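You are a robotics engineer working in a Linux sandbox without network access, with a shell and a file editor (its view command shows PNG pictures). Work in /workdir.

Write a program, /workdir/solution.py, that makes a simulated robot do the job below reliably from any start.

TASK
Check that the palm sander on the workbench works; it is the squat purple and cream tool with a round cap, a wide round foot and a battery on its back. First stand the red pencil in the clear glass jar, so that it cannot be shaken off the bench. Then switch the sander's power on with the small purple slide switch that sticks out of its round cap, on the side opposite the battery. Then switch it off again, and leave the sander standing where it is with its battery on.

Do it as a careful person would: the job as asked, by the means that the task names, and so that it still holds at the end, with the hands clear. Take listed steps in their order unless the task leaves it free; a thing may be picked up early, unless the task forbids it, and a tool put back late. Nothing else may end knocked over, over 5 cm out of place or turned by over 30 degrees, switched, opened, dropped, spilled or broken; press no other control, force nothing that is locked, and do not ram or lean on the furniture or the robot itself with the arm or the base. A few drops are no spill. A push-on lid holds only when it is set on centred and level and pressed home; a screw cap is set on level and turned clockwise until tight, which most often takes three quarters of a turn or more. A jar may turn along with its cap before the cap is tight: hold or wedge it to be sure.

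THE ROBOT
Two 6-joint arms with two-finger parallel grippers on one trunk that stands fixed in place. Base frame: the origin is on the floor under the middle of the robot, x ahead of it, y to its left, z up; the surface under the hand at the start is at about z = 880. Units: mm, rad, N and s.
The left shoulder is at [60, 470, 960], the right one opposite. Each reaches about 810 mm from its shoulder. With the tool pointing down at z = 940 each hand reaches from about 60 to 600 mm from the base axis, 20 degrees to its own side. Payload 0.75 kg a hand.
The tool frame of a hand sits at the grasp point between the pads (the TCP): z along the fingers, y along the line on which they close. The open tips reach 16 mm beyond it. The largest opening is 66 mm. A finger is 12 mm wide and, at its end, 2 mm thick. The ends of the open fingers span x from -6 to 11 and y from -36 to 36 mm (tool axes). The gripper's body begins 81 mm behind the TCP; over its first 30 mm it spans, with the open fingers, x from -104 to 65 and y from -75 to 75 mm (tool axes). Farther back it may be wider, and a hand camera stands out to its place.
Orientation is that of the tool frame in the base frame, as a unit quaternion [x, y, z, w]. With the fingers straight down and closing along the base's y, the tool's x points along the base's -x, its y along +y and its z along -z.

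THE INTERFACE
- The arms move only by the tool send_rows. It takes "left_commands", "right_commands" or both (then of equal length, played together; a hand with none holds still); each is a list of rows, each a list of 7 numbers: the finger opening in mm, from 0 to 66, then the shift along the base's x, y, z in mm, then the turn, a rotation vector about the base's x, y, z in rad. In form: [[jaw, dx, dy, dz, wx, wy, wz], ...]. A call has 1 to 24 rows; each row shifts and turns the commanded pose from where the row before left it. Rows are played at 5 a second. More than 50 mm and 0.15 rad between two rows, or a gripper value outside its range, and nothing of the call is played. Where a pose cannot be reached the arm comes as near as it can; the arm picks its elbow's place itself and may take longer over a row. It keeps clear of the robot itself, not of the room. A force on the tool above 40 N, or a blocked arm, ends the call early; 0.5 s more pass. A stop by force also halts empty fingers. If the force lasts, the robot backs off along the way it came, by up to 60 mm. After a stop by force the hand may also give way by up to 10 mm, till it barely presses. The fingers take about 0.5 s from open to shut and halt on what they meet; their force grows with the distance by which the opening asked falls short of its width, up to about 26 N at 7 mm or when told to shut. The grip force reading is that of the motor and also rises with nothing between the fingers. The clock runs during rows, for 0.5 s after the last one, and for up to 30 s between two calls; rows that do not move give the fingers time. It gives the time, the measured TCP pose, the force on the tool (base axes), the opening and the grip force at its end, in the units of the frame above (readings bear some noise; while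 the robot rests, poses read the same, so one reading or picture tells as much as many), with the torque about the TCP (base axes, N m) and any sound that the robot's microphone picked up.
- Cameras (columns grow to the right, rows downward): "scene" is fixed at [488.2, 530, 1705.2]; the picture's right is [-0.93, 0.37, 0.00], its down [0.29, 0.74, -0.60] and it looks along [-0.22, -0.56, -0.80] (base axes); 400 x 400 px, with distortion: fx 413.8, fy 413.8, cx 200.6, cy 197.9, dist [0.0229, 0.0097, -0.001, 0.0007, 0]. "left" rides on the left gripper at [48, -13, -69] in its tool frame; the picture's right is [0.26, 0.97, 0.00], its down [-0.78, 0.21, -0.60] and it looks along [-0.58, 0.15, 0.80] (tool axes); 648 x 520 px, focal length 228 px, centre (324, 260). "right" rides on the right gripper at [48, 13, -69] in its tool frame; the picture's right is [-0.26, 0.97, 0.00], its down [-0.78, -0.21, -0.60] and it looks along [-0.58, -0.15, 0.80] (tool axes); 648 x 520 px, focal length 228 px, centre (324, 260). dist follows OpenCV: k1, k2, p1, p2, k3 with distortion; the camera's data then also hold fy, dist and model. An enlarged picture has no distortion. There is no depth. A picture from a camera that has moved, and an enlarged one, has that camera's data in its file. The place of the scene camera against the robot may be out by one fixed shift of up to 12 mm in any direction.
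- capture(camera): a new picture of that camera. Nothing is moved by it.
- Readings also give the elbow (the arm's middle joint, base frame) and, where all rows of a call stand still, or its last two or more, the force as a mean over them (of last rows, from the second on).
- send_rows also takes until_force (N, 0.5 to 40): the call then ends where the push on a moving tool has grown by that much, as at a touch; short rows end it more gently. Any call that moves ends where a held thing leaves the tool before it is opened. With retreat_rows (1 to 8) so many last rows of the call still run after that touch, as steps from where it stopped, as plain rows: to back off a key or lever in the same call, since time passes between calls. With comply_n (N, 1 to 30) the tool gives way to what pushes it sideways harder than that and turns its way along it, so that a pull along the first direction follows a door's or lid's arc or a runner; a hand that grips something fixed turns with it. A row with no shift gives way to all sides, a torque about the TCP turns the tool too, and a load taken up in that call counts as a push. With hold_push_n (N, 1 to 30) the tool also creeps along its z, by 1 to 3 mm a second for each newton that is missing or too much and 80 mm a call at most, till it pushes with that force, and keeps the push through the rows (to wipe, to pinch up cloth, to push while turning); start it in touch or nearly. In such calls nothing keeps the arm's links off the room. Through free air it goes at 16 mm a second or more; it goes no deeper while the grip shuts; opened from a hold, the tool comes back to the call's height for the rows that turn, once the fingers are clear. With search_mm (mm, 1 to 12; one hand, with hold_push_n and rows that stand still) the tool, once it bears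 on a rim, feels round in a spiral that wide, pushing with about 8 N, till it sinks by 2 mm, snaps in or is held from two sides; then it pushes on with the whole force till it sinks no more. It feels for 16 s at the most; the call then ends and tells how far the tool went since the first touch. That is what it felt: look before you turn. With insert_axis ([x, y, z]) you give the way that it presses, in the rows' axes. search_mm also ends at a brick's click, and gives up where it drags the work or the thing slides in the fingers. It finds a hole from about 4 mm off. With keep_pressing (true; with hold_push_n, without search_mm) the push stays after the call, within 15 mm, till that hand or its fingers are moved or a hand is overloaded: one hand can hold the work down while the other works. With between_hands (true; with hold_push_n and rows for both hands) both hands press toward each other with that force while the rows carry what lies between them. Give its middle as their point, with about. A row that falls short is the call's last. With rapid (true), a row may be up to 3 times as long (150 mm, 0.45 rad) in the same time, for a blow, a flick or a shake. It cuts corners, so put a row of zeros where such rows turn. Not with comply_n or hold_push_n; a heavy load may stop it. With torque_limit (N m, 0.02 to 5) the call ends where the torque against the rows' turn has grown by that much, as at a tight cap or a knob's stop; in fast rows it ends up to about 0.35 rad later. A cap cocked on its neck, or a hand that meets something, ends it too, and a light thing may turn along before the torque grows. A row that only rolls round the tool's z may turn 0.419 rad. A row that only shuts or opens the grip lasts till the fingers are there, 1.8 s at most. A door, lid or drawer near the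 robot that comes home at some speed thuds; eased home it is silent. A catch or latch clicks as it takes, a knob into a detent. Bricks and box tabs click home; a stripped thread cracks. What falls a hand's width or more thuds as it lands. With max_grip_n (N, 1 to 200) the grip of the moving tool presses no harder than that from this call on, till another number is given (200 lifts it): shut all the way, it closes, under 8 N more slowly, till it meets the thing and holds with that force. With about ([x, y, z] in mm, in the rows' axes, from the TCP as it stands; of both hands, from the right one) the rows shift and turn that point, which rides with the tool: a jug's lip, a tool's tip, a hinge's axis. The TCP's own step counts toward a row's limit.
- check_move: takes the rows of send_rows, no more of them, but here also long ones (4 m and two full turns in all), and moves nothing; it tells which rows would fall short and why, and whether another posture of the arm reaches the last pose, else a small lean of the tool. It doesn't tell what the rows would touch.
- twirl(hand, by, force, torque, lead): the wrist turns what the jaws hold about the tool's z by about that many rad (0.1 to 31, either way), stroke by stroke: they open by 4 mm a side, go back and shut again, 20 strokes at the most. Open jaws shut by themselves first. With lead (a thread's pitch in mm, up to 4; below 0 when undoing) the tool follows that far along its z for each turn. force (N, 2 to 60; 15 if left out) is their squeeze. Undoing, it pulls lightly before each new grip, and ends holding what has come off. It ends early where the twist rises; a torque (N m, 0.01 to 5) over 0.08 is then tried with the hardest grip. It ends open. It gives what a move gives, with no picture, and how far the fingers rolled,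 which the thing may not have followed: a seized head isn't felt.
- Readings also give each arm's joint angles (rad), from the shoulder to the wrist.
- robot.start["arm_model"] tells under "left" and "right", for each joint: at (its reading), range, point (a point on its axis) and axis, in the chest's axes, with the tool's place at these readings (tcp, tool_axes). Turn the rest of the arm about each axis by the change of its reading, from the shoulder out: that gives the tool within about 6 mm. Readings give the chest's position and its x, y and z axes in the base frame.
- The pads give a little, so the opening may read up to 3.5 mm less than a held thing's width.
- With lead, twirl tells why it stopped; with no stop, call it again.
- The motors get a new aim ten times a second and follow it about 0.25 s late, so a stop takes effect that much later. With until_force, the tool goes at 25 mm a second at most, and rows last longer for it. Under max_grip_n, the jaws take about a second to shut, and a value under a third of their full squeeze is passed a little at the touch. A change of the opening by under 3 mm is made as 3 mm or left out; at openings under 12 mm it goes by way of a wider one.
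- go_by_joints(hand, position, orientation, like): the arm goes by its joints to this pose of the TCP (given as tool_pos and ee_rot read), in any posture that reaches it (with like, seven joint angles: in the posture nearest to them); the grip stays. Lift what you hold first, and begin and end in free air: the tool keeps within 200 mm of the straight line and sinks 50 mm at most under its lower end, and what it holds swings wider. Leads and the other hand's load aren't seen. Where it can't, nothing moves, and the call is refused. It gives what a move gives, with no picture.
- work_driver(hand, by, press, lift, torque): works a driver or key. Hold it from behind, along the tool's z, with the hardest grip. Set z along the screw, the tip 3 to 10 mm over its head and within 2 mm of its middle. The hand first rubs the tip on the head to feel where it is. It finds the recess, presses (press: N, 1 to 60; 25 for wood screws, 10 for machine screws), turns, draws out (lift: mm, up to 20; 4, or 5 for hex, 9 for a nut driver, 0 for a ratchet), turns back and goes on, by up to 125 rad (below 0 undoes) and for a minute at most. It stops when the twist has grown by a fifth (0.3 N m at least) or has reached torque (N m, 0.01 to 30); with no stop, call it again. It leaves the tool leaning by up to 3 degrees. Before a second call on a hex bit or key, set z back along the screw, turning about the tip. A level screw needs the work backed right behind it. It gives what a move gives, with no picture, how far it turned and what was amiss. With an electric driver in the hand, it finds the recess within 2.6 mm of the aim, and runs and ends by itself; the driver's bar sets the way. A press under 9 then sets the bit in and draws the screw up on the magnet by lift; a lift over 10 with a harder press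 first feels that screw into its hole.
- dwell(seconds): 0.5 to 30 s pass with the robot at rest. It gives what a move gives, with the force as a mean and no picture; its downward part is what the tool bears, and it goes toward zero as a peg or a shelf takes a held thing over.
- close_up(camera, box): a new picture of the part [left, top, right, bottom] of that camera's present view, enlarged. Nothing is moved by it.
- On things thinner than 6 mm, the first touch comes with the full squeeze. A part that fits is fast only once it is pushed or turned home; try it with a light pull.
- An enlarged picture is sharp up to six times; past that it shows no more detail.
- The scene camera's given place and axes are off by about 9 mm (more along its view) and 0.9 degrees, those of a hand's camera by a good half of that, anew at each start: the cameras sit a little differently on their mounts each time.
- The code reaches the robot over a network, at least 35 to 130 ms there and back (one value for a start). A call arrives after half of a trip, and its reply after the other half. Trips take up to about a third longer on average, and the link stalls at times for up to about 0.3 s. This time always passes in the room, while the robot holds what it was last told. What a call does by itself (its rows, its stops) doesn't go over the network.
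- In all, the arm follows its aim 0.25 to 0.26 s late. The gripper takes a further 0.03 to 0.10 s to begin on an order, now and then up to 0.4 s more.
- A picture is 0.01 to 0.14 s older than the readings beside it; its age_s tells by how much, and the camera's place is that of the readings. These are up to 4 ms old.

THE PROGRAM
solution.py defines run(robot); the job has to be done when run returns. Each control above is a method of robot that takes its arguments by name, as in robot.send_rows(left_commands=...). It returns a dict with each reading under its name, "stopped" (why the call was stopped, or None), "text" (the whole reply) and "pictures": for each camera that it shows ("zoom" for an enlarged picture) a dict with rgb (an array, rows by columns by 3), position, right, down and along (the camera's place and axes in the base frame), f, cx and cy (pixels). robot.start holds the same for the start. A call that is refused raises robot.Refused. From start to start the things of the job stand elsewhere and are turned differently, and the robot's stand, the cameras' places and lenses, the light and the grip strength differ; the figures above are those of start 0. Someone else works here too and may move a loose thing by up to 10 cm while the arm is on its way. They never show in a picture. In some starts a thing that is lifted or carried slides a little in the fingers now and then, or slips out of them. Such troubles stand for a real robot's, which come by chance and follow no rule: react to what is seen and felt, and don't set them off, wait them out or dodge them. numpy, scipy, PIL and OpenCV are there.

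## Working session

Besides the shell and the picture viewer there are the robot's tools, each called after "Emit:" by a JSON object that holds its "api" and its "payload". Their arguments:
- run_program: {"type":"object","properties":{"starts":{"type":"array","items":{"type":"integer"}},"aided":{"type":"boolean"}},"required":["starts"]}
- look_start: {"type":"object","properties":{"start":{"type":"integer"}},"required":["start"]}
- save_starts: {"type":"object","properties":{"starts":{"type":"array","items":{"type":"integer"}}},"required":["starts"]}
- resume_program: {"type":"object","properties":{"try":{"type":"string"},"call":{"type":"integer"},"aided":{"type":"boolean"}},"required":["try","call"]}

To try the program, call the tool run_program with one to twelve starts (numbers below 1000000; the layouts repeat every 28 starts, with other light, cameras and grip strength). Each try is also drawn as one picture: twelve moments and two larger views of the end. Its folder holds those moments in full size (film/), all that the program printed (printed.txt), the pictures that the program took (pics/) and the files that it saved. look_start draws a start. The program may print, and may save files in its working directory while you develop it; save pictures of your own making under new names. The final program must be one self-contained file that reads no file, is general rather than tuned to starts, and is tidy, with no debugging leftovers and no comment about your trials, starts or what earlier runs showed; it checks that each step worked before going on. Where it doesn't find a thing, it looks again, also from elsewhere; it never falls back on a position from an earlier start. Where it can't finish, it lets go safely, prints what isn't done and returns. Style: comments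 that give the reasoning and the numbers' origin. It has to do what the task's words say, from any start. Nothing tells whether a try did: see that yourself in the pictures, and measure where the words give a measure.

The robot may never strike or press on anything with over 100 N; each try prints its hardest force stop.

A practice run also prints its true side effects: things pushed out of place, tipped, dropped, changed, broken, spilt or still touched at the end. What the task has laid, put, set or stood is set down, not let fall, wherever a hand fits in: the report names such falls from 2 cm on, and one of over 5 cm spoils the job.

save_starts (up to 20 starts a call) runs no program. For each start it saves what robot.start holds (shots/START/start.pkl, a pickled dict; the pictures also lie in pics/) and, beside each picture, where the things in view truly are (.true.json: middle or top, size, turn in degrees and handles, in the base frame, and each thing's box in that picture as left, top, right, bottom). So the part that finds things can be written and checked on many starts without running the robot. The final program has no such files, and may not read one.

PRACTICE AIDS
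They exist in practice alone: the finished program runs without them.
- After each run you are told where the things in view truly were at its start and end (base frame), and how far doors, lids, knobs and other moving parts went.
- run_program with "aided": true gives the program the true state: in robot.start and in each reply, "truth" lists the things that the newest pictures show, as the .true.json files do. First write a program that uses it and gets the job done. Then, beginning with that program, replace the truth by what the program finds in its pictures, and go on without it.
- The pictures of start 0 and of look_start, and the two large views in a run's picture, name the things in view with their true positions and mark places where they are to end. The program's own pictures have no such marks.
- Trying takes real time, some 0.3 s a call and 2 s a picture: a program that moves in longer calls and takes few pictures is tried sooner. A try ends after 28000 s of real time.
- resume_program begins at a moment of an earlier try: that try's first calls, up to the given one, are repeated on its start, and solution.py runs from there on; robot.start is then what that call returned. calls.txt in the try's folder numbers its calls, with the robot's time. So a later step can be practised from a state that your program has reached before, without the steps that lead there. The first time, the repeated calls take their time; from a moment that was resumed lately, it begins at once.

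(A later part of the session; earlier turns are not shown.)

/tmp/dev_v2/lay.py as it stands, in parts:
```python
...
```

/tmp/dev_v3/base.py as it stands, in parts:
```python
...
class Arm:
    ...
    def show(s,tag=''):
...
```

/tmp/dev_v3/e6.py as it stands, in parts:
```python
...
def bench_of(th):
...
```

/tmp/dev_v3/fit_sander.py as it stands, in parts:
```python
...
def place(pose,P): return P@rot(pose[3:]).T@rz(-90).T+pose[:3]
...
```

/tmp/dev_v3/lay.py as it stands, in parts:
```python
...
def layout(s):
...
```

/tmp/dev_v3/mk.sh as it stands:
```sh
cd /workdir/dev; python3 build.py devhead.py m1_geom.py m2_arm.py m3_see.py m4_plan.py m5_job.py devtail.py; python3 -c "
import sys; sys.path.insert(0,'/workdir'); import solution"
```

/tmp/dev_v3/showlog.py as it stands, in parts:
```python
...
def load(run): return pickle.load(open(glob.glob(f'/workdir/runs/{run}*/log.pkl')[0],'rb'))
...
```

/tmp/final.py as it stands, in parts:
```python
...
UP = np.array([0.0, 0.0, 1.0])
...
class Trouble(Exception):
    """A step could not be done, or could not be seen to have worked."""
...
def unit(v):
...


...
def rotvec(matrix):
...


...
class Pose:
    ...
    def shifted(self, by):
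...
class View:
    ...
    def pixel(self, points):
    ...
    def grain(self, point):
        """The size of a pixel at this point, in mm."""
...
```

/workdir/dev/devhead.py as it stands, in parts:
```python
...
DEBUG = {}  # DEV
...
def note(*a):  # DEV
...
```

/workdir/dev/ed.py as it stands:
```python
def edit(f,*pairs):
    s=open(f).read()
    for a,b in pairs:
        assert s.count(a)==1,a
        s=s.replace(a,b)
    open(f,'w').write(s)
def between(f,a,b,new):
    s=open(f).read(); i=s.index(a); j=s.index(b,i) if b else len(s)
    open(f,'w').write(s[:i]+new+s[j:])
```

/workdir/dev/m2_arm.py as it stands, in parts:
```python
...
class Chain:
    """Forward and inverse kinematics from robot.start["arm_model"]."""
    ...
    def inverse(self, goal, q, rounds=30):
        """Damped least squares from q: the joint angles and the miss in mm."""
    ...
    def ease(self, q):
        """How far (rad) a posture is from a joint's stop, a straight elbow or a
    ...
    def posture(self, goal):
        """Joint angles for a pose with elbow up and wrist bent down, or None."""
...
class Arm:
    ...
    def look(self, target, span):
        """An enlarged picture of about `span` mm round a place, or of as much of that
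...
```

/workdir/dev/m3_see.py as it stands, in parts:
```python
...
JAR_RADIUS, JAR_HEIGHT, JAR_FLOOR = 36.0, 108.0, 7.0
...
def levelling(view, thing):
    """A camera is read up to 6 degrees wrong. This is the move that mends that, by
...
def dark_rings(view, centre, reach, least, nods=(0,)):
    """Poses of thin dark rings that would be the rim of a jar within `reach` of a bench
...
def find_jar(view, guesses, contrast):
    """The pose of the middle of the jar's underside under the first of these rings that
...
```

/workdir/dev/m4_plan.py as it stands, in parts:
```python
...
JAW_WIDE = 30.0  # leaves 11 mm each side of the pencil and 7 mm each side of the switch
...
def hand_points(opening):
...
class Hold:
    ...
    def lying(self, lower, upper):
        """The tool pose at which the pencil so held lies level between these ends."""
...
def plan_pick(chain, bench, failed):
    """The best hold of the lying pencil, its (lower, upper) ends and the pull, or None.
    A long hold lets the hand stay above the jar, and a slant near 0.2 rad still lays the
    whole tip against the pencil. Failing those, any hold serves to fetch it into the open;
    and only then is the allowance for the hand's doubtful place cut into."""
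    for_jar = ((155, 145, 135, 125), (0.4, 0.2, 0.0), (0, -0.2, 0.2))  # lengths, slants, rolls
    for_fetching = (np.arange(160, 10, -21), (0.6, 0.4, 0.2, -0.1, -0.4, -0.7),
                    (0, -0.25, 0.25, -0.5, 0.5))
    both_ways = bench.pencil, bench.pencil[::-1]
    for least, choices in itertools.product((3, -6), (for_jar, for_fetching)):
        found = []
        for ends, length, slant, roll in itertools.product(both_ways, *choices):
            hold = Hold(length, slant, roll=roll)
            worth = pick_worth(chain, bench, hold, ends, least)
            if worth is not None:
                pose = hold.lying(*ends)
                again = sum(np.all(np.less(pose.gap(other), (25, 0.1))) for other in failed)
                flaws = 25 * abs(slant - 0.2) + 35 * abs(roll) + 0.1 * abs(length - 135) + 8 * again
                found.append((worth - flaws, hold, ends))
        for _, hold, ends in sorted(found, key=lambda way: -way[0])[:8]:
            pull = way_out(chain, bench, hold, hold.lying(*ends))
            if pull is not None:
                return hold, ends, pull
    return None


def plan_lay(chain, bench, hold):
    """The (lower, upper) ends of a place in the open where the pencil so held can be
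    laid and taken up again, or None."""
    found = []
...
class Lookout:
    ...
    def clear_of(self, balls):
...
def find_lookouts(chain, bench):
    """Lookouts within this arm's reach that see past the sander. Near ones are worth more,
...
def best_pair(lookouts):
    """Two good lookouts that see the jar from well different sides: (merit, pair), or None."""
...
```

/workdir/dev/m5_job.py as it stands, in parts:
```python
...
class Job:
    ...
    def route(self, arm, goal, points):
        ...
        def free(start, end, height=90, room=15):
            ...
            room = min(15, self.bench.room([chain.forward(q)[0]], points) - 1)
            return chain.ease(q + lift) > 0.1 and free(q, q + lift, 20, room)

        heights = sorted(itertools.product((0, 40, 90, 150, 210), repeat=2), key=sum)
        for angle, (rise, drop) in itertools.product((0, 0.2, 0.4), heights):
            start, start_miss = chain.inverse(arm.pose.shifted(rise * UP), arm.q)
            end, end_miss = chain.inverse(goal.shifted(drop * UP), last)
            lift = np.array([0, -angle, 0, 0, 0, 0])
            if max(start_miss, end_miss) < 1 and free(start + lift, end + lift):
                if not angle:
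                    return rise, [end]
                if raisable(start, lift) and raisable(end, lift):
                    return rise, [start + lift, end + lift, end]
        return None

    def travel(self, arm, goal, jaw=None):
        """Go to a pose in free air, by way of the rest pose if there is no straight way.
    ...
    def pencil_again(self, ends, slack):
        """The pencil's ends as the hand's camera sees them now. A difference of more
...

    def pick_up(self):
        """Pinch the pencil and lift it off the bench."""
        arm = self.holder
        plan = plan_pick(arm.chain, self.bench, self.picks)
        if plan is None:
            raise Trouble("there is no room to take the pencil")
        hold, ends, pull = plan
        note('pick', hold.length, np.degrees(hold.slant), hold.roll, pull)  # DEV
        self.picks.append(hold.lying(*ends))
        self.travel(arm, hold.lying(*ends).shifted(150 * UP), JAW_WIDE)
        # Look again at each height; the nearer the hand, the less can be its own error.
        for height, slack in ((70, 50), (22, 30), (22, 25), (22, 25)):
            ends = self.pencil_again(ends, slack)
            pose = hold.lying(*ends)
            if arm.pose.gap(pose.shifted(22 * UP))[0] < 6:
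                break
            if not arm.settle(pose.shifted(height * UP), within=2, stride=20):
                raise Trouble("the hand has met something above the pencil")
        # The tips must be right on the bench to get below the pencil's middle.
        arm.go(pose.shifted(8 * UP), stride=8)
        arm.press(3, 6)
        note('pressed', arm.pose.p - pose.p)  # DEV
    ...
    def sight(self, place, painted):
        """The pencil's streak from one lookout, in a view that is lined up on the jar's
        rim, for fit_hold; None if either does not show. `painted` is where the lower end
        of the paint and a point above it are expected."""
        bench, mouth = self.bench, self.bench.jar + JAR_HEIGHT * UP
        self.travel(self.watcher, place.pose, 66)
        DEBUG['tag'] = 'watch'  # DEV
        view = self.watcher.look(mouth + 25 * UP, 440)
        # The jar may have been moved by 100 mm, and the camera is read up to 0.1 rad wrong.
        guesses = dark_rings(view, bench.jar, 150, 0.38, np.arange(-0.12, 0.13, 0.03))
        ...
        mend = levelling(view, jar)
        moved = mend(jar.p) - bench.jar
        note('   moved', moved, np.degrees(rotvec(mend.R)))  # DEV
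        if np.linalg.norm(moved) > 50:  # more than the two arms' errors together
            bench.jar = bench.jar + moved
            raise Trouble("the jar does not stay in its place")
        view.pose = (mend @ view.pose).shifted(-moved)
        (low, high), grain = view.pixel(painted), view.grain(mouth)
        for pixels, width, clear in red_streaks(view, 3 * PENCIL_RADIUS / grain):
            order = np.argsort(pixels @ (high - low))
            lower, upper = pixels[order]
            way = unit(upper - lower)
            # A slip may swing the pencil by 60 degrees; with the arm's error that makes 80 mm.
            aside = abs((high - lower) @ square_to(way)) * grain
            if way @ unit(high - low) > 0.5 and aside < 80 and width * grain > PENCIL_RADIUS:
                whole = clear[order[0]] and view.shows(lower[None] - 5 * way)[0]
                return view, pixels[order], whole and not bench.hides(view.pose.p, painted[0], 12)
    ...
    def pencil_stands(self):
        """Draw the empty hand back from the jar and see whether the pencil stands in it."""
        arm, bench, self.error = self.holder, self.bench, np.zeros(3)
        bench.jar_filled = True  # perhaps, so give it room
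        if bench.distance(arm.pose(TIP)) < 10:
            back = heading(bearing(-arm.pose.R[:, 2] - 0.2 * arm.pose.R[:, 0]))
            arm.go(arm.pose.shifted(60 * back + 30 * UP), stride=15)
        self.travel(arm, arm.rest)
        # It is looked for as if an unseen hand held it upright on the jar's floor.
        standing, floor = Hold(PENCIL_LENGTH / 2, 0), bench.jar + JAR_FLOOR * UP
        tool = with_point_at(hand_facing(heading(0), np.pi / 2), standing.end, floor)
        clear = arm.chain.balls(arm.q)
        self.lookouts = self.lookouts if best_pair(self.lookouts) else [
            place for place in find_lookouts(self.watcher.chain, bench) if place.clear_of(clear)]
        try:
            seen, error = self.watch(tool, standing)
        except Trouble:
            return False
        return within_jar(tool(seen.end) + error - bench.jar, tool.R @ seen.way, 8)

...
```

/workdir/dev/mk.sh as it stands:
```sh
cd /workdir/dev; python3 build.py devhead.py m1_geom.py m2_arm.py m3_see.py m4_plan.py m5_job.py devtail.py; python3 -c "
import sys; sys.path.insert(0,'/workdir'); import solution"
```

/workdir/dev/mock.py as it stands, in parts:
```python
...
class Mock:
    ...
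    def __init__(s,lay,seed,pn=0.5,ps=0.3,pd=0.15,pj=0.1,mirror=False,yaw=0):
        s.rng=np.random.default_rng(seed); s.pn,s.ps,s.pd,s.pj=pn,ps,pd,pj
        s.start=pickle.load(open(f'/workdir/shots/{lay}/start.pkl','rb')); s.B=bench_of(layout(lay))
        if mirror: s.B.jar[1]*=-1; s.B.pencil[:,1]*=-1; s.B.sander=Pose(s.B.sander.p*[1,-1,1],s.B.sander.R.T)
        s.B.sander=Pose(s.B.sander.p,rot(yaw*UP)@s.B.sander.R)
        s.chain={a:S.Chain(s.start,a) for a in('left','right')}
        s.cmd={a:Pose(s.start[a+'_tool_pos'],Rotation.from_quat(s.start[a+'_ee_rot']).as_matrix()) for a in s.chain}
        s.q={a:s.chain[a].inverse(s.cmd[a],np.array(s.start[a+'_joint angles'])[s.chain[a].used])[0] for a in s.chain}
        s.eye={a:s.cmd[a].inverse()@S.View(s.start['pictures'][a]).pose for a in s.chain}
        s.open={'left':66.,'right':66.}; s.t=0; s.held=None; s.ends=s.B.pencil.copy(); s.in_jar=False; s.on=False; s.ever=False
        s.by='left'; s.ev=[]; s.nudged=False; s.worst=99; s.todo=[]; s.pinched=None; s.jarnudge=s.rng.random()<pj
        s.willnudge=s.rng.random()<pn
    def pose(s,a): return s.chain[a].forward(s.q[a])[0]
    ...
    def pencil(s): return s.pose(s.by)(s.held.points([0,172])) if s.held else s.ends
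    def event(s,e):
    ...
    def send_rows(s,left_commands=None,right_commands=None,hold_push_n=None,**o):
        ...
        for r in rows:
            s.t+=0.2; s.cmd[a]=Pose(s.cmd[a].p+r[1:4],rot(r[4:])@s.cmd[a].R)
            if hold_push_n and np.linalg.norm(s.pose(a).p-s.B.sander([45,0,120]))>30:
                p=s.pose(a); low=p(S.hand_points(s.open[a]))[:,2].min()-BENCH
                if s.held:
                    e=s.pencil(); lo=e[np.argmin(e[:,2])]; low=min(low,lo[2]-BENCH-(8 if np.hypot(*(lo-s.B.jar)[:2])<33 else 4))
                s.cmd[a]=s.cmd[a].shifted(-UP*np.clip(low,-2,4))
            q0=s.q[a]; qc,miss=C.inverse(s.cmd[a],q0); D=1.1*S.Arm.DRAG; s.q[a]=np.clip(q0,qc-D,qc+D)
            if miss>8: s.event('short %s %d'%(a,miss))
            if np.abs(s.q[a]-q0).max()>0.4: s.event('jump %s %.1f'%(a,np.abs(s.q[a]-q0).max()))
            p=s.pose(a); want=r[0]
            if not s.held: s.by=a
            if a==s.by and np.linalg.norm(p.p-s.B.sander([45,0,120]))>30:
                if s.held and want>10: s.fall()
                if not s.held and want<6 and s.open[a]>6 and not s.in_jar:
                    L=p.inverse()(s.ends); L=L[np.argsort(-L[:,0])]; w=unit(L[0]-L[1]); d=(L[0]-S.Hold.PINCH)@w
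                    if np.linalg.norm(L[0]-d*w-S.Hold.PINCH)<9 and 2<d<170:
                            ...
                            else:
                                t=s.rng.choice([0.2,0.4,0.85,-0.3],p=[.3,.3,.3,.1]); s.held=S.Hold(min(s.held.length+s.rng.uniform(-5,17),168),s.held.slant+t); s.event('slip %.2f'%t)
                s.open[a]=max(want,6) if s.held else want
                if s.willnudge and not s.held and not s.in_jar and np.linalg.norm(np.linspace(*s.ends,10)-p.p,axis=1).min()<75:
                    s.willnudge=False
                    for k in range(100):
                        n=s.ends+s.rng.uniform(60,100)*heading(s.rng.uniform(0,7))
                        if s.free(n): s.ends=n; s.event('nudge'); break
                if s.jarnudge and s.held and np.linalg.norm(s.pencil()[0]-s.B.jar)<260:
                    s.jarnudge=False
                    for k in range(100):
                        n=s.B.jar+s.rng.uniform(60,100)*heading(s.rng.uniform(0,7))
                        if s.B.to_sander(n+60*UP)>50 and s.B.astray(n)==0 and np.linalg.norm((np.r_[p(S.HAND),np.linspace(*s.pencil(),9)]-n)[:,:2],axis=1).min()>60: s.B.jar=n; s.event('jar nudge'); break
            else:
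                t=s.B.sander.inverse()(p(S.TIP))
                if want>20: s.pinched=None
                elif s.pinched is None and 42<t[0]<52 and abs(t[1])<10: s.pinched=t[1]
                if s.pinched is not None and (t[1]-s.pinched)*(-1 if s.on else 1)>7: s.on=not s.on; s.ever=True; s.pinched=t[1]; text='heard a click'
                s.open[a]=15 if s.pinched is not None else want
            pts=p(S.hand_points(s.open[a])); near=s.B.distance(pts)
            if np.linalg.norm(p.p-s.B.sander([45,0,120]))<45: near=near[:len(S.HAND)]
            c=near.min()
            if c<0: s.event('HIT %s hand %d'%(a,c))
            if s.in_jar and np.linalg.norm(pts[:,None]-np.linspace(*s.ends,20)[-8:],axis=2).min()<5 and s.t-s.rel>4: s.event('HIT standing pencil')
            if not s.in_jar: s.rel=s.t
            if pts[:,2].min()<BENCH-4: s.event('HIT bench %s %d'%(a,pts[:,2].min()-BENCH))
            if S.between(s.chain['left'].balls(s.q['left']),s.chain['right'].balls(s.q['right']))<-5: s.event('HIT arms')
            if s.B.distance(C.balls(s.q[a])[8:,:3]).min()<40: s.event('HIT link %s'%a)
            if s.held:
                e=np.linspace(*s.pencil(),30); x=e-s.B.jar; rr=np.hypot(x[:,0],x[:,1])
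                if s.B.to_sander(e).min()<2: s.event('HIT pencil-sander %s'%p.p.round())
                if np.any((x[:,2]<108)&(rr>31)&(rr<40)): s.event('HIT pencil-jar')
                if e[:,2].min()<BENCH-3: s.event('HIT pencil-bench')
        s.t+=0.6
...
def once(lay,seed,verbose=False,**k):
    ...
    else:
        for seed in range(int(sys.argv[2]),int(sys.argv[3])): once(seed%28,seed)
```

```bash
cd /workdir/dev; cp m5_job.py old/m5_job_f3.py; cp m4_plan.py old/m4_plan_f3.py; python3 - <<'E'
from ed import *
edit('m5_job.py',
('''    def pick_up(self):
''','''    def free_lookouts(self, poses):
        """The lookouts that the holder leaves free at these poses, which are near its own."""
        chain = self.holder.chain
        balls = np.concatenate([chain.balls(chain.inverse(p, self.holder.q)[0]) for p in poses])
        lookouts = find_lookouts(self.watcher.chain, self.bench)
        return [place for place in lookouts if place.clear_of(balls)]

    def jar_again(self, place):
        """The view from a lookout, lined up on the jar's rim; None if that does not show."""
        bench, mouth = self.bench, self.bench.jar + JAR_HEIGHT * UP
        self.travel(self.watcher, place.pose, 66)
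        DEBUG['tag'] = 'watch'  # DEV
        view = self.watcher.look(mouth + 25 * UP, 440)
        # The jar may have been moved by 100 mm, and the camera is read up to 0.1 rad wrong.
        guesses = dark_rings(view, bench.jar, 150, 0.38, np.arange(-0.12, 0.13, 0.03))
        jar = find_jar(view, guesses, 0.12)
        note('   jar', jar is not None, 'elev', np.degrees(np.arcsin(unit(view.pose.p - mouth)[2])), 'dist', np.linalg.norm(view.pose.p - mouth), DEBUG); DEBUG.clear()  # DEV
        if jar is None:
            return None
        mend = levelling(view, jar)
        moved = mend(jar.p) - bench.jar
        note('   moved', moved, np.degrees(rotvec(mend.R)))  # DEV
        if np.linalg.norm(moved) > 50:  # more than the two arms' errors together
            bench.jar = bench.jar + moved
            raise Trouble("the jar does not stay in its place")
        view.pose = (mend @ view.pose).shifted(-moved)
        return view

    def pick_up(self):
'''),
('''        self.picks.append(hold.lying(*ends))
        self.travel(arm, hold.lying(*ends).shifted(150 * UP), JAW_WIDE)
        # Look again at each height; the nearer the hand, the less can be its own error.
        for height, slack in ((70, 50), (22, 30), (22, 25), (22, 25)):
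            ends = self.pencil_again(ends, slack)
''','''        pose = hold.lying(*ends)
        self.picks.append(pose)
        self.travel(arm, pose.shifted(150 * UP), JAW_WIDE)
        # A jar moved under the hand would not show in the hand's own camera, so the other one
        # watches it; but only in three tries, lest a poor view should hold the job up.
        lookouts = self.free_lookouts([arm.pose, pose, pose.shifted(pull + 50 * UP)])
        guard = max(lookouts, key=lambda place: place.worth, default=None)
        note('guard', len(lookouts), guard and guard.worth)  # DEV
        # Look again at each height; the nearer the hand, the less can be its own error.
        for height, slack in ((70, 50), (22, 30), (22, 25), (22, 25)):
            if guard is not None and len(self.picks) <= 3 and self.jar_again(guard) is None:
                raise Trouble("the jar is not seen in its place")
            ends = self.pencil_again(ends, slack)
'''),
('''        clear = arm.chain.balls(arm.q)
        self.lookouts = self.lookouts if best_pair(self.lookouts) else [
            place for place in find_lookouts(self.watcher.chain, bench) if place.clear_of(clear)]
''','''        if best_pair(self.lookouts) is None:
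            self.lookouts = self.free_lookouts([arm.pose])
'''))
between('m5_job.py','''        """The pencil's streak from one lookout''','''        for pixels, width, clear in red_streaks''','''        """The pencil's streak from one lookout, for fit_hold; None if it or the jar does not
        show. `painted` is where the paint's lower end and a point above it are expected."""
        bench, view = self.bench, self.jar_again(place)
        if view is None:
            return None
        (low, high), grain = view.pixel(painted), view.grain(bench.jar + JAR_HEIGHT * UP)
''')
edit('mock.py',
("if s.jarnudge and s.held and np.linalg.norm(s.pencil()[0]-s.B.jar)<260:","if s.jarnudge and not s.in_jar and (s.held and np.linalg.norm(s.pencil()[0]-s.B.jar)<260 or np.linalg.norm(p.p-s.B.jar-54*UP)<s.R):"),
("s.willnudge=s.rng.random()<pn","s.willnudge=s.rng.random()<pn; s.R=s.rng.uniform(150,220)"),
("and np.linalg.norm((np.r_[p(S.HAND),np.linspace(*s.pencil(),9)]-n)[:,:2],axis=1).min()>60:","and min(np.hypot(x,y) for x,y,z in np.r_[p(S.hand_points(s.open[a])),np.linspace(*s.pencil(),19),[n+[99,99,0]]]-n if z<125)>48:"),
("        for seed in range(int(sys.argv[2]),int(sys.argv[3])): once(seed%28,seed)","        for seed in range(int(sys.argv[2]),int(sys.argv[3])): once(seed%28,seed,**(dict(pn=0,ps=0,pd=0,pj=1) if mode=='jar' else {}))"))
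E
sh mk.sh; export OMP_NUM_THREADS=1; python3 mock.py jar 1 57 > c0.txt 2>&1 & python3 mock.py jar 57 113 > c1.txt 2>&1; wait; cat c0.txt c1.txt | grep -c "^ok"; cat c0.txt c1.txt | grep -E "FAIL|HIT|REFUSED|jump|short|Error" | cut -c1-260; cat c0.txt c1.txt | grep Setback | sort | uniq -c
```

```text
112
ok  23 23 t 179 cpu 6 ['jar nudge', 'HIT left hand -5'] ['the jar does not stay in its place']
ok  11 39 t 164 cpu 3 ['jar nudge', 'HIT left hand -2'] ['the jar does not stay in its place']
ok  4 60 t 189 cpu 5 ['jar nudge', 'short left 27'] ['the jar does not stay in its place']
ok  11 67 t 164 cpu 3 ['jar nudge', 'HIT left hand -4'] ['the jar does not stay in its place']
ok  11 95 t 166 cpu 3 ['jar nudge', 'HIT left hand -7'] ['the jar does not stay in its place']
ok  27 111 t 190 cpu 4 ['jar nudge', 'short left 22'] ['the jar does not stay in its place']
ok  0 112 t 176 cpu 3 ['jar nudge', 'short left 20'] ['the jar does not stay in its place']
    108 Setback: the jar does not stay in its place.
      4 Setback: the jar is not seen in its place.
      1 Setback: the pencil cannot be brought to the jar as it is held.
```

```bash
cd /workdir/dev; export OMP_NUM_THREADS=1; python3 - <<'E' 2>&1 | tail -42 | cut -c1-170
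import mock,sys
from mock import *
once(4,60,pn=0,ps=0,pd=0,pj=1)
N=S.NOTES; i=[k for k,n in enumerate(N) if 'short' in n][0]; print('\n'.join(N[i-14:i+6]))
l=11; st=pickle.load(open(f'/workdir/shots/{l}/start.pkl','rb')); B=bench_of(layout(l)); L,R=S.Chain(st,'left'),S.Chain(st,'right')
hold,ends,pull=S.plan_pick(L,B,[]); d=hold.lying(*ends); looks=S.find_lookouts(R,B)
for h in (150,70,22):
    b=L.balls(L.posture(d.shifted(h*UP))); print(h,sum(p.clear_of(b) for p in looks),sum(S.between(p.balls,b)>40 for p in looks),max(S.between(p.sight,b) for p in looks if S.between(p.balls,b)>40))
E
```

```text
Setback: the jar does not stay in its place.
ok  4 60 t 189 cpu 4 ['jar nudge', 'short left 27'] ['the jar does not stay in its place']
      settle left [-0.3 -0.4 -0. ] 0.06
  look 13 watch right t 68.30 [ 391.     5.8 1186.6] open 66
   jar True elev 42.54 dist 320.47 {}
   moved [-0.  0.  0.] [0. 0. 0.]
  look 14 hover left t 72.70 [310.6 134.8 917.2] open 30.00
   pencil [0. 0. 0. 0. 0. 0.] {'pencil': (107, array([ True, False]))}
pressed [ 0.1 -0.1  0.9]
  look 15 hover left t 76.30 [311.  135.  896.1] open 30.00
   pencil [ 0. -0.  0.  0. -0.  0.] {'pencil': (98, array([ True, False]))}
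   aside 0.12
travel right [ 280.  -422.9 1180. ] rise 0 1
      settle right [ 0.4  0.6 -0.4] 0.02
travel left [ 524.8   94.5 1163.3] rise 150 1
      settle left [ 1.6 -1.9 -7.5] 1.03
## short left 27
      settle left [-1.2  1.5  7.8] 1.17
      settle left [0.2 0.3 0. ] 0.04
travel right [ 547.5 -106.1 1164.7] rise 0 1
      settle right [-0.6 -0.5  0.5] 0.02
  look 16 watch right t 103.20 [ 546.9 -106.6 1165.2] open 66
150 40 136 37.60839684148422
70 0 146 -0.8524272945787814
22 19 148 11.663210747571746
```

```bash
cd /workdir/dev; export OMP_NUM_THREADS=1; sed "s/if miss>8: s.event('short %s %d'%(a,miss))/if miss>8: s.event('short %s %d'%(a,miss)); print('short',q0.round(2),qc.round(2),np.round(r,2),C.low.round(2),C.high.round(2))\n            if 88<s.t<101 and a=='left': print('%.1f'%s.t,qc.round(2),round(miss,1))/" mock.py > mock_d.py; python3 - <<'E' 2>&1 | cut -c1-250 | awk 'NR%3==0 || /short/' | head -24
from mock_d import *
once(4,60,pn=0,ps=0,pd=0,pj=1)
E
rm mock_d.py
```

```text
88.2 [0.86 0.11 1.55 0.15 1.34 2.32] 0.0
88.8 [0.86 0.12 1.36 0.14 1.53 2.35] 0.0
90.0 [0.81 0.17 1.27 0.26 1.51 2.01] 0.0
90.6 [0.75 0.23 1.18 0.37 1.49 1.67] 0.0
91.2 [0.7  0.28 1.09 0.48 1.48 1.33] 0.0
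91.8 [0.65 0.34 0.99 0.6  1.47 0.99] 0.0
92.4 [0.6  0.4  0.89 0.7  1.46 0.65] 0.0
93.0 [0.56 0.46 0.79 0.81 1.45 0.32] 0.0
93.6 [ 0.51  0.52  0.67  0.91  1.44 -0.  ] 0.0
94.2 [ 0.46  0.59  0.55  1.01  1.43 -0.32] 0.0
95.4 [ 0.41  0.67  0.41  1.11  1.41 -0.63] 0.0
short [ 0.38  0.72  0.3   1.16  1.41 -0.82] [ 0.36  0.76  0.3   1.2   1.4  -0.92] [ 0.    6.24  5.27  6.85 -0.04 -0.11 -0.02] [-3.05 -1.82  0.3  -3.05 -1.83 -3.05] [3.05 1.22 3.11 3.05 2.2  3.05]
97.0 [ 0.37  0.53  0.84  1.28  1.27 -1.3 ] 0.0
98.2 [ 0.37  0.5   1.03  1.35  1.21 -1.46] 0.0
ok  4 60 t 189 cpu 4 ['jar nudge', 'short left 27'] ['the jar does not stay in its place']
```

```bash
cd /workdir/dev; python3 - <<'E'
from ed import *
between('m5_job.py','''    def free_lookouts(''','''    def jar_again(''','''    def free_lookouts(self):
        """The lookouts that the holder leaves free as it stands."""
        balls = self.holder.chain.balls(self.holder.q)
        lookouts = find_lookouts(self.watcher.chain, self.bench)
        return [place for place in lookouts if place.clear_of(balls)]

''')
between('m5_job.py','''        pose = hold.lying(*ends)
        self.picks.append(pose)''','''            ends = self.pencil_again(ends, slack)
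            pose''','''        self.picks.append(hold.lying(*ends))
        self.travel(arm, hold.lying(*ends).shifted(150 * UP), JAW_WIDE)
        # Look again at each height; the nearer the hand, the less can be its own error.
        for height, slack in ((70, 50), (22, 30), (22, 25), (22, 25)):
            self.check_jar()
''')
edit('m5_job.py',
('''    def pick_up(self):
''','''    def check_jar(self):
        """A jar that is moved under the holder does not show in its camera, so the watcher
        looks; but only in the first three tries, lest a poor view should hold the job up."""
        lookouts = self.free_lookouts() if len(self.picks) <= 3 else []
        note('guard', len(lookouts), max([p.worth for p in lookouts], default=0))  # DEV
        if lookouts and self.jar_again(max(lookouts, key=lambda place: place.worth)) is None:
            raise Trouble("the jar is not seen in its place")

    def pick_up(self):
'''),
('self.free_lookouts([arm.pose])','self.free_lookouts()'),
('''            if max(start_miss, end_miss) < 1 and free(start + lift, end + lift):
''','''            eased = chain.ease(end) > 0.1 and (not rise or chain.ease(start) > 0.1)
            if max(start_miss, end_miss) < 1 and eased and free(start + lift, end + lift):
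'''))
edit('mock.py',("            if S.between(s.chain['left'].balls(s.q['left']),s.chain['right'].balls(s.q['right']))<-5: s.event('HIT arms')",
"            g=S.between(s.chain['left'].balls(s.q['left']),s.chain['right'].balls(s.q['right']))\n            if g<8 and s.t>6: s.event('HIT arms %d'%g)"))
E
sh mk.sh; export OMP_NUM_THREADS=1; (python3 mock.py jar 1 57; python3 mock.py mc 1 40) > c0.txt 2>&1 & (python3 mock.py jar 57 113;  python3 mock.py mc 40 80) > c1.txt 2>&1; wait; cat c0.txt c1.txt | grep -c "^ok"; cat c0.txt c1.txt | grep -E "FAIL|HIT|REFUSED|jump|short|Error" | cut -c1-260; cat c0.txt c1.txt | grep Setback | sort | uniq -c
```

```text
Still running in the background as job /tmp/bash_jobs.1000/330295b8c751 (pid 9074).
```

```bash
cat /tmp/bash_jobs.1000/330295b8c751/stdout /tmp/bash_jobs.1000/330295b8c751/stderr
```

```text
191
ok  23 23 t 185 cpu 7 ['jar nudge', 'HIT left hand -5'] ['the jar does not stay in its place']
ok  3 3 t 260 cpu 8 ['jar nudge', 'nudge', 'slip 0.40', 'HIT pencil-jar'] ['the jar does not stay in its place', 'the pencil is no longer where it lay']
ok  15 15 t 281 cpu 10 ['slip 0.85', 'HIT pencil-jar', 'slip-out', 'drop 154'] ['the pencil is not in the fingers']
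ok  19 19 t 196 cpu 3 ['slip 0.85', 'HIT pencil-jar'] []
ok  4 60 t 189 cpu 6 ['jar nudge', 'short left 27'] ['the jar does not stay in its place']
ok  27 111 t 190 cpu 5 ['jar nudge', 'short left 22'] ['the jar does not stay in its place']
ok  12 40 t 187 cpu 5 ['slip 0.40', 'HIT pencil-jar'] []
    113 Setback: the jar does not stay in its place.
      4 Setback: the jar is not seen in its place.
      4 Setback: the pencil cannot be brought to the jar as it is held.
      1 Setback: the pencil has slipped far in the fingers.
     33 Setback: the pencil is no longer where it lay.
      5 Setback: the pencil is not in the fingers.
```

```bash
cd /workdir/dev; python3 - <<'E'
from ed import *
edit('m5_job.py',('''            eased = chain.ease(end) > 0.1 and (not rise or chain.ease(start) > 0.1)
            if max(start_miss, end_miss) < 1 and eased and free(start + lift, end + lift):
''','''            if max(start_miss, end_miss) < 1 and free(start + lift, end + lift):
'''))
E
sh mk.sh; cat ../summ.py | head -30
```

```text
import json,pickle,numpy as np
for s in range(28):
    d=pickle.load(open(f'shots/{s}/start.pkl','rb'))
    th={}
    for c in ['scene','left','right']:
        for t in json.load(open(f'shots/{s}/pics/000_{c}.true.json'))['things']: th[t['name']]=t
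    print(s,'L',d['left_tool_pos'],'R',d['right_tool_pos'],'cam',d['pictures']['scene']['position'])
    for n,t in th.items():
        if n in('pencil','glass brush jar','palm sander','four amp hour battery'): print('    ',n,t['centre'],t['size'],t['yaw'],t['foot_top_z'])
    print('     others',[(n,t['centre'][:2]) for n,t in th.items() if n not in('pencil','glass brush jar','palm sander','four amp hour battery','medium sanding disc')])
```

Emit:
{"api": "run_program", "payload": {"starts": [235,187,172,173,174,175,176,177]}}

```text
start 235: the program ran to its end; ended at 329 s after 251 calls; force stops 0; side effects: none; picture: runs/030_start235/film.png
truly, at the start (base frame, mm): pencil middle [437.0, 103.0, 884.0], turned 99.0 degrees; glass brush jar middle [513.0, 271.0, 934.0], turned -40.0 degrees; sander switch middle [545.0, -75.0, 1002.0], slid to 0.0 (shut 0.0, open 9.0); four amp hour battery middle [550.0, 45.0, 972.0], turned -90.0 degrees; palm sander middle [552.0, -30.0, 951.0], turned -90.0 degrees; medium sanding disc middle [550.0, -30.0, 881.0], turned -90.0 degrees
truly, at the end (base frame, mm): pencil middle [518.0, 291.0, 969.0], turned 65.0 degrees; glass brush jar middle [513.0, 271.0, 934.0], turned -40.0 degrees; sander switch middle [544.0, -75.0, 1002.0], slid to 0.0 (shut 0.0, open 9.0)
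truly, parts that move: sander switch slides from 0 (shut) to 9 (open) mm: 0 at the start, 0 to 9 on the way, 0 at the end; left workbench drawer slides from 0 (shut) to 380 (open) mm: 0 at the start, 0 to 0 on the way, 0 at the end; middle workbench drawer slides from 0 (shut) to 380 (open) mm: 0 at the start, 0 to 0 on the way, 0 at the end; purple driver bit turns from 0 (shut) to 360 (open) degrees: -0 at the start, -0 to -0 on the way, -0 at the end; purple driver trigger slides from 0 (shut) to 8 (open) mm: -0 at the start, -0 to -0 on the way, -0 at the end; purple driver direction switch slides from -4 (shut) to 4 (open) mm: -4 at the start, -4 to -4 on the way, -4 at the end; second cleat screw slides from 0 (shut) to 8 (open) mm: 8 at the start, 8 to 8 on the way, 8 at the end; first cleat screw slides from 0 (shut) to 8 (open) mm: 8 at the start, 8 to 8 on the way, 8 at the end
Setback: the pencil is no longer where it lay.
Setback: the pencil cannot be brought to the jar as it is held.
['TROUBLE the pencil is no longer where it lay', 'TROUBLE the pencil cannot be brought to the jar as it is held']

start 187: the program ran to its end; ended at 307 s after 234 calls; force stops 0; side effects: none; picture: runs/030_start187/film.png
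truly, at the start (base frame, mm): pencil middle [442.0, 199.0, 884.0], turned 36.0 degrees; glass brush jar middle [481.0, 363.0, 934.0], turned -25.0 degrees; sander switch middle [446.0, 25.0, 1002.0], slid to 0.0 (shut 0.0, open 9.0); four amp hour battery middle [450.0, 145.0, 972.0], turned -90.0 degrees; palm sander middle [452.0, 70.0, 951.0], turned -90.0 degrees; medium sanding disc middle [450.0, 70.0, 881.0], turned -90.0 degrees; steel parts dish middle [625.0, -485.0, 901.0], turned -90.0 degrees; sanding block middle [610.0, -357.0, 895.0], turned -6.0 degrees; pine cleat middle [592.0, 310.0, 894.0], turned -90.0 degrees
truly, at the end (base frame, mm): pencil middle [463.0, 352.0, 968.0], turned 43.0 degrees; glass brush jar middle [481.0, 363.0, 934.0], turned -25.0 degrees; sander switch middle [448.0, 23.0, 1002.0], slid to 0.0 (shut 0.0, open 9.0); four amp hour battery middle [450.0, 143.0, 972.0], turned -89.0 degrees; first cleat screw middle [592.0, 388.0, 909.0], slid to 8.0 (shut 0.0, open 8.0); second cleat screw middle [592.0, 336.0, 909.0], slid to 8.0 (shut 0.0, open 8.0); third cleat screw middle [592.0, 284.0, 909.0], slid to 8.0 (shut 0.0, open 8.0); pine cleat middle [592.0, 310.0, 894.0], turned -90.0 degrees; sanding block middle [610.0, -357.0, 895.0], turned -6.0 degrees
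truly, parts that move: sander switch slides from 0 (shut) to 9 (open) mm: 0 at the start, 0 to 9 on the way, 0 at the end; fourth cleat screw slides from 0 (shut) to 8 (open) mm: 8 at the start, 8 to 8 on the way, 8 at the end; third cleat screw slides from 0 (shut) to 8 (open) mm: 8 at the start, 8 to 8 on the way, 8 at the end; left workbench drawer slides from 0 (shut) to 380 (open) mm: 0 at the start, 0 to 0 on the way, 0 at the end; purple driver trigger slides from 0 (shut) to 8 (open) mm: -0 at the start, -0 to -0 on the way, -0 at the end; purple driver bit turns from 0 (shut) to 360 (open) degrees: -0 at the start, -0 to -0 on the way, -0 at the end; purple driver direction switch slides from -4 (shut) to 4 (open) mm: -4 at the start, -4 to -4 on the way, -4 at the end; middle workbench drawer slides from 0 (shut) to 380 (open) mm: 0 at the start, 0 to 0 on the way, 0 at the end
Setback: the pencil is no longer where it lay.
Setback: the jar is not seen in its place.
Setback: the pencil is not in the fingers.
['TROUBLE the pencil is no longer where it lay', 'TROUBLE the jar is not seen in its place', 'STOPPED 124.20 [360.2 230.3 927.6] stopped in row 7 (left hand): the h', 'TROUBLE the pencil is not in the fingers']

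start 172: the program ran to its end; ended at 337 s after 248 calls; force stops 0; side effects: none; picture: runs/030_start172/film.png
truly, at the start (base frame, mm): pencil middle [307.0, 91.0, 884.0], turned -95.0 degrees; glass brush jar middle [428.0, 107.0, 934.0], turned -146.0 degrees; palm sander middle [452.0, -80.0, 951.0], turned -90.0 degrees; four amp hour battery middle [450.0, -5.0, 972.0], turned -90.0 degrees; medium sanding disc middle [450.0, -80.0, 881.0], turned -90.0 degrees; purple driver bit middle [605.0, -184.0, 909.0], turned to -0.0 degrees (shut 0.0, open 360.0)
truly, at the end (base frame, mm): pencil middle [412.0, 98.0, 967.0], turned 30.0 degrees; glass brush jar middle [428.0, 107.0, 934.0], turned -146.0 degrees; sander switch middle [445.0, -125.0, 1002.0], slid to 0.0 (shut 0.0, open 9.0); sanding block middle [610.0, -507.0, 895.0], turned -6.0 degrees
truly, parts that move: purple driver bit turns from 0 (shut) to 360 (open) degrees: -0 at the start, -0 to -0 on the way, -0 at the end; sander switch slides from 0 (shut) to 9 (open) mm: 0 at the start, 0 to 9 on the way, 0 at the end; fourth cleat screw slides from 0 (shut) to 8 (open) mm: 8 at the start, 8 to 8 on the way, 8 at the end; left workbench drawer slides from 0 (shut) to 380 (open) mm: 0 at the start, 0 to 0 on the way, 0 at the end; first cleat screw slides from 0 (shut) to 8 (open) mm: 8 at the start, 8 to 8 on the way, 8 at the end; middle workbench drawer slides from 0 (shut) to 380 (open) mm: 0 at the start, 0 to 0 on the way, 0 at the end; third cleat screw slides from 0 (shut) to 8 (open) mm: 8 at the start, 8 to 8 on the way, 8 at the end; second cleat screw slides from 0 (shut) to 8 (open) mm: 8 at the start, 8 to 8 on the way, 8 at the end
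Setback: the pencil is no longer where it lay.
Setback: the pencil cannot be brought to the jar as it is held.
Setback: the pencil is not in the fingers.
['TROUBLE the pencil is no longer where it lay', 'TROUBLE the pencil cannot be brought to the jar as it is held', 'STOPPED 172.60 [466.4 335.8 930.7] stopped in row 7 (left hand): the h', 'TROUBLE the pencil is not in the fingers']

start 173: the program ran to its end; ended at 192 s after 157 calls; force stops 0; side effects: none; picture: runs/030_start173/film.png
truly, at the start (base frame, mm): pencil middle [389.0, 329.0, 884.0], turned -34.0 degrees; glass brush jar middle [442.0, 133.0, 934.0], turned -110.0 degrees; sander switch middle [446.0, -75.0, 1002.0], slid to 0.0 (shut 0.0, open 9.0); four amp hour battery middle [450.0, 45.0, 972.0], turned -90.0 degrees; palm sander middle [452.0, -30.0, 951.0], turned -90.0 degrees; medium sanding disc middle [450.0, -30.0, 881.0], turned -90.0 degrees; purple driver bit middle [605.0, -134.0, 909.0], turned to -0.0 degrees (shut 0.0, open 360.0); pine cleat middle [592.0, 210.0, 894.0], turned -90.0 degrees
truly, at the end (base frame, mm): pencil middle [449.0, 124.0, 962.0], turned -63.0 degrees; glass brush jar middle [442.0, 133.0, 934.0], turned -110.0 degrees; sander switch middle [446.0, -75.0, 1002.0], slid to 0.1 (shut 0.0, open 9.0); first cleat screw middle [592.0, 288.0, 909.0], slid to 8.0 (shut 0.0, open 8.0); sanding block middle [610.0, -457.0, 895.0], turned -6.0 degrees
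truly, parts that move: sander switch slides from 0 (shut) to 9 (open) mm: 0 at the start, 0 to 9 on the way, 0.1 at the end; purple driver bit turns from 0 (shut) to 360 (open) degrees: -0 at the start, -0 to -0 on the way, -0 at the end; fourth cleat screw slides from 0 (shut) to 8 (open) mm: 8 at the start, 8 to 8 on the way, 8 at the end; third cleat screw slides from 0 (shut) to 8 (open) mm: 8 at the start, 8 to 8 on the way, 8 at the end; second cleat screw slides from 0 (shut) to 8 (open) mm: 8 at the start, 8 to 8 on the way, 8 at the end; left workbench drawer slides from 0 (shut) to 380 (open) mm: 0 at the start, 0 to 0 on the way, 0 at the end; middle workbench drawer slides from 0 (shut) to 380 (open) mm: 0 at the start, 0 to 0 on the way, 0 at the end; first cleat screw slides from 0 (shut) to 8 (open) mm: 8 at the start, 8 to 8 on the way, 8 at the end
[]

start 174: the program ran to its end; ended at 210 s after 162 calls; force stops 0; side effects: none; picture: runs/030_start174/film.png
truly, at the start (base frame, mm): pencil middle [362.0, 208.0, 884.0], turned -88.0 degrees; glass brush jar middle [288.0, 155.0, 934.0], turned -159.0 degrees; sander switch middle [396.0, -75.0, 1002.0], slid to 0.0 (shut 0.0, open 9.0); four amp hour battery middle [400.0, 45.0, 972.0], turned -90.0 degrees; palm sander middle [402.0, -30.0, 951.0], turned -90.0 degrees; medium sanding disc middle [400.0, -30.0, 881.0], turned -90.0 degrees; fourth cleat screw middle [542.0, 132.0, 909.0], slid to 8.0 (shut 0.0, open 8.0); third cleat screw middle [542.0, 184.0, 909.0], slid to 8.0 (shut 0.0, open 8.0); purple driver bit middle [555.0, -134.0, 909.0], turned to -0.0 degrees (shut 0.0, open 360.0); pine cleat middle [542.0, 210.0, 894.0], turned -90.0 degrees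; purple driver trigger middle [611.0, -86.0, 911.0], slid to -0.0 (shut 0.0, open 8.0)
truly, at the end (base frame, mm): pencil middle [299.0, 171.0, 968.0], turned -135.0 degrees; glass brush jar middle [288.0, 155.0, 934.0], turned -159.0 degrees; sander switch middle [395.0, -75.0, 1002.0], slid to 0.0 (shut 0.0, open 9.0); sanding block middle [560.0, -457.0, 895.0], turned -6.0 degrees; first cleat screw middle [542.0, 288.0, 909.0], slid to 8.0 (shut 0.0, open 8.0); second cleat screw middle [542.0, 236.0, 909.0], slid to 8.0 (shut 0.0, open 8.0); coarse sanding disc middle [580.0, 415.0, 881.0], turned -95.0 degrees; pencilled plywood panel middle [580.0, -300.0, 889.0], turned -92.0 degrees; steel parts dish middle [575.0, -585.0, 901.0], turned -90.0 degrees; pine cleat middle [542.0, 210.0, 894.0], turned -90.0 degrees; third cleat screw middle [542.0, 184.0, 909.0], slid to 8.0 (shut 0.0, open 8.0); four amp hour battery middle [400.0, 45.0, 972.0], turned -90.0 degrees
truly, parts that move: sander switch slides from 0 (shut) to 9 (open) mm: 0 at the start, 0 to 9 on the way, 0 at the end; fourth cleat screw slides from 0 (shut) to 8 (open) mm: 8 at the start, 8 to 8 on the way, 8 at the end; third cleat screw slides from 0 (shut) to 8 (open) mm: 8 at the start, 8 to 8 on the way, 8 at the end; purple driver bit turns from 0 (shut) to 360 (open) degrees: -0 at the start, -0 to -0 on the way, -0 at the end; purple driver trigger slides from 0 (shut) to 8 (open) mm: -0 at the start, -0 to -0 on the way, -0 at the end; second cleat screw slides from 0 (shut) to 8 (open) mm: 8 at the start, 8 to 8 on the way, 8 at the end; first cleat screw slides from 0 (shut) to 8 (open) mm: 8 at the start, 8 to 8 on the way, 8 at the end; left workbench drawer slides from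 0 (shut) to 380 (open) mm: 0 at the start, 0 to 0 on the way, 0 at the end
[]

start 175: the program ran to its end; ended at 192 s after 151 calls; force stops 0; side effects: none; picture: runs/030_start175/film.png
truly, at the start (base frame, mm): pencil middle [256.0, 88.0, 884.0], turned 84.0 degrees; glass brush jar middle [440.0, 288.0, 934.0], turned -105.0 degrees; sander switch middle [395.0, -75.0, 1002.0], slid to 0.0 (shut 0.0, open 9.0); four amp hour battery middle [400.0, 45.0, 972.0], turned -90.0 degrees; palm sander middle [402.0, -30.0, 951.0], turned -90.0 degrees; medium sanding disc middle [400.0, -30.0, 881.0], turned -90.0 degrees; pine cleat middle [542.0, 210.0, 894.0], turned -90.0 degrees; purple driver bit middle [555.0, -134.0, 909.0], turned to -0.0 degrees (shut 0.0, open 360.0); four amp hour battery middle [629.0, 38.0, 917.0], turned -90.0 degrees; purple driver trigger middle [611.0, -86.0, 911.0], slid to -0.0 (shut 0.0, open 8.0)
truly, at the end (base frame, mm): pencil middle [422.0, 279.0, 968.0], turned -158.0 degrees; glass brush jar middle [440.0, 288.0, 934.0], turned -105.0 degrees; sander switch middle [397.0, -75.0, 1002.0], slid to 0.0 (shut 0.0, open 9.0); sanding block middle [560.0, -457.0, 895.0], turned -6.0 degrees; first cleat screw middle [542.0, 288.0, 909.0], slid to 8.0 (shut 0.0, open 8.0); second cleat screw middle [542.0, 236.0, 909.0], slid to 8.0 (shut 0.0, open 8.0); coarse sanding disc middle [580.0, 415.0, 881.0], turned -95.0 degrees; pencilled plywood panel middle [580.0, -300.0, 889.0], turned -92.0 degrees; steel parts dish middle [575.0, -585.0, 901.0], turned -90.0 degrees; pine cleat middle [542.0, 210.0, 894.0], turned -90.0 degrees; third cleat screw middle [542.0, 184.0, 909.0], slid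 to 8.0 (shut 0.0, open 8.0); four amp hour battery middle [400.0, 45.0, 972.0], turned -89.0 degrees
truly, parts that move: sander switch slides from 0 (shut) to 9 (open) mm: 0 at the start, 0 to 9 on the way, 0 at the end; purple driver bit turns from 0 (shut) to 360 (open) degrees: -0 at the start, -0 to -0 on the way, -0 at the end; purple driver trigger slides from 0 (shut) to 8 (open) mm: -0 at the start, -0 to -0 on the way, -0 at the end; third cleat screw slides from 0 (shut) to 8 (open) mm: 8 at the start, 8 to 8 on the way, 8 at the end; fourth cleat screw slides from 0 (shut) to 8 (open) mm: 8 at the start, 8 to 8 on the way, 8 at the end; second cleat screw slides from 0 (shut) to 8 (open) mm: 8 at the start, 8 to 8 on the way, 8 at the end; left workbench drawer slides from 0 (shut) to 380 (open) mm: 0 at the start, 0 to 0 on the way, 0 at the end; middle workbench drawer slides from 0 (shut) to 380 (open) mm: 0 at the start, 0 to 0 on the way, 0 at the end
[]

start 176: the program ran to its end; ended at 195 s after 152 calls; force stops 0; side effects: none; picture: runs/030_start176/film.png
truly, at the start (base frame, mm): pencil middle [317.0, 53.0, 884.0], turned 86.0 degrees; glass brush jar middle [456.0, 141.0, 934.0], turned 130.0 degrees; sander switch middle [446.0, -175.0, 1002.0], slid to 0.0 (shut 0.0, open 9.0); palm sander middle [452.0, -130.0, 951.0], turned -90.0 degrees; four amp hour battery middle [450.0, -55.0, 972.0], turned -90.0 degrees; medium sanding disc middle [450.0, -130.0, 881.0], turned -90.0 degrees; purple driver bit middle [605.0, -234.0, 909.0], turned to -0.0 degrees (shut 0.0, open 360.0)
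truly, at the end (base frame, mm): pencil middle [468.0, 158.0, 968.0], turned 49.0 degrees; glass brush jar middle [456.0, 141.0, 934.0], turned 130.0 degrees; sander switch middle [446.0, -175.0, 1002.0], slid to 0.0 (shut 0.0, open 9.0); palm sander middle [452.0, -130.0, 951.0], turned -90.0 degrees
truly, parts that move: sander switch slides from 0 (shut) to 9 (open) mm: 0 at the start, 0 to 9 on the way, 0 at the end; purple driver bit turns from 0 (shut) to 360 (open) degrees: -0 at the start, -0 to -0 on the way, -0 at the end; second cleat screw slides from 0 (shut) to 8 (open) mm: 8 at the start, 8 to 8 on the way, 8 at the end; third cleat screw slides from 0 (shut) to 8 (open) mm: 8 at the start, 8 to 8 on the way, 8 at the end; fourth cleat screw slides from 0 (shut) to 8 (open) mm: 8 at the start, 8 to 8 on the way, 8 at the end; left workbench drawer slides from 0 (shut) to 380 (open) mm: 0 at the start, 0 to 0 on the way, 0 at the end; middle workbench drawer slides from 0 (shut) to 380 (open) mm: 0 at the start, 0 to 0 on the way, 0 at the end; purple driver trigger slides from 0 (shut) to 8 (open) mm: -0 at the start, -0 to -0 on the way, -0 at the end
[]

start 177: the program ran to its end; ended at 210 s after 159 calls; force stops 0; side effects: none; picture: runs/030_start177/film.png
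truly, at the start (base frame, mm): pencil middle [287.0, 146.0, 884.0], turned -144.0 degrees; glass brush jar middle [413.0, 158.0, 934.0], turned 10.0 degrees; sander switch middle [396.0, -125.0, 1002.0], slid to 0.0 (shut 0.0, open 9.0); palm sander middle [402.0, -80.0, 951.0], turned -90.0 degrees; four amp hour battery middle [400.0, -5.0, 972.0], turned -90.0 degrees; medium sanding disc middle [400.0, -80.0, 881.0], turned -90.0 degrees; purple driver bit middle [555.0, -184.0, 909.0], turned to -0.0 degrees (shut 0.0, open 360.0); thick pine board middle [590.0, 590.0, 897.0], turned -87.0 degrees; coarse sanding disc middle [580.0, 365.0, 881.0], turned -95.0 degrees; purple driver trigger middle [611.0, -136.0, 911.0], slid to -0.0 (shut 0.0, open 8.0)
truly, at the end (base frame, mm): pencil middle [426.0, 148.0, 965.0], turned -29.0 degrees; glass brush jar middle [413.0, 158.0, 934.0], turned 10.0 degrees; sander switch middle [397.0, -126.0, 1002.0], slid to 0.1 (shut 0.0, open 9.0); sanding block middle [560.0, -507.0, 895.0], turned -6.0 degrees; first cleat screw middle [542.0, 238.0, 909.0], slid to 8.0 (shut 0.0, open 8.0); pencilled plywood panel middle [580.0, -350.0, 889.0], turned -92.0 degrees; coarse sanding disc middle [580.0, 365.0, 881.0], turned -95.0 degrees; palm sander middle [403.0, -81.0, 951.0], turned -89.0 degrees; second cleat screw middle [542.0, 186.0, 909.0], slid to 8.0 (shut 0.0, open 8.0)
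truly, parts that move: sander switch slides from 0 (shut) to 9 (open) mm: 0 at the start, 0 to 9 on the way, 0.1 at the end; purple driver bit turns from 0 (shut) to 360 (open) degrees: -0 at the start, -0 to -0 on the way, -0 at the end; purple driver trigger slides from 0 (shut) to 8 (open) mm: -0 at the start, -0 to -0 on the way, -0 at the end; third cleat screw slides from 0 (shut) to 8 (open) mm: 8 at the start, 8 to 8 on the way, 8 at the end; second cleat screw slides from 0 (shut) to 8 (open) mm: 8 at the start, 8 to 8 on the way, 8 at the end; fourth cleat screw slides from 0 (shut) to 8 (open) mm: 8 at the start, 8 to 8 on the way, 8 at the end; first cleat screw slides from 0 (shut) to 8 (open) mm: 8 at the start, 8 to 8 on the way, 8 at the end; left workbench drawer slides from 0 (shut) to 380 (open) mm: 0 at the start, 0 to 0 on the way, 0 at the end
[]
```

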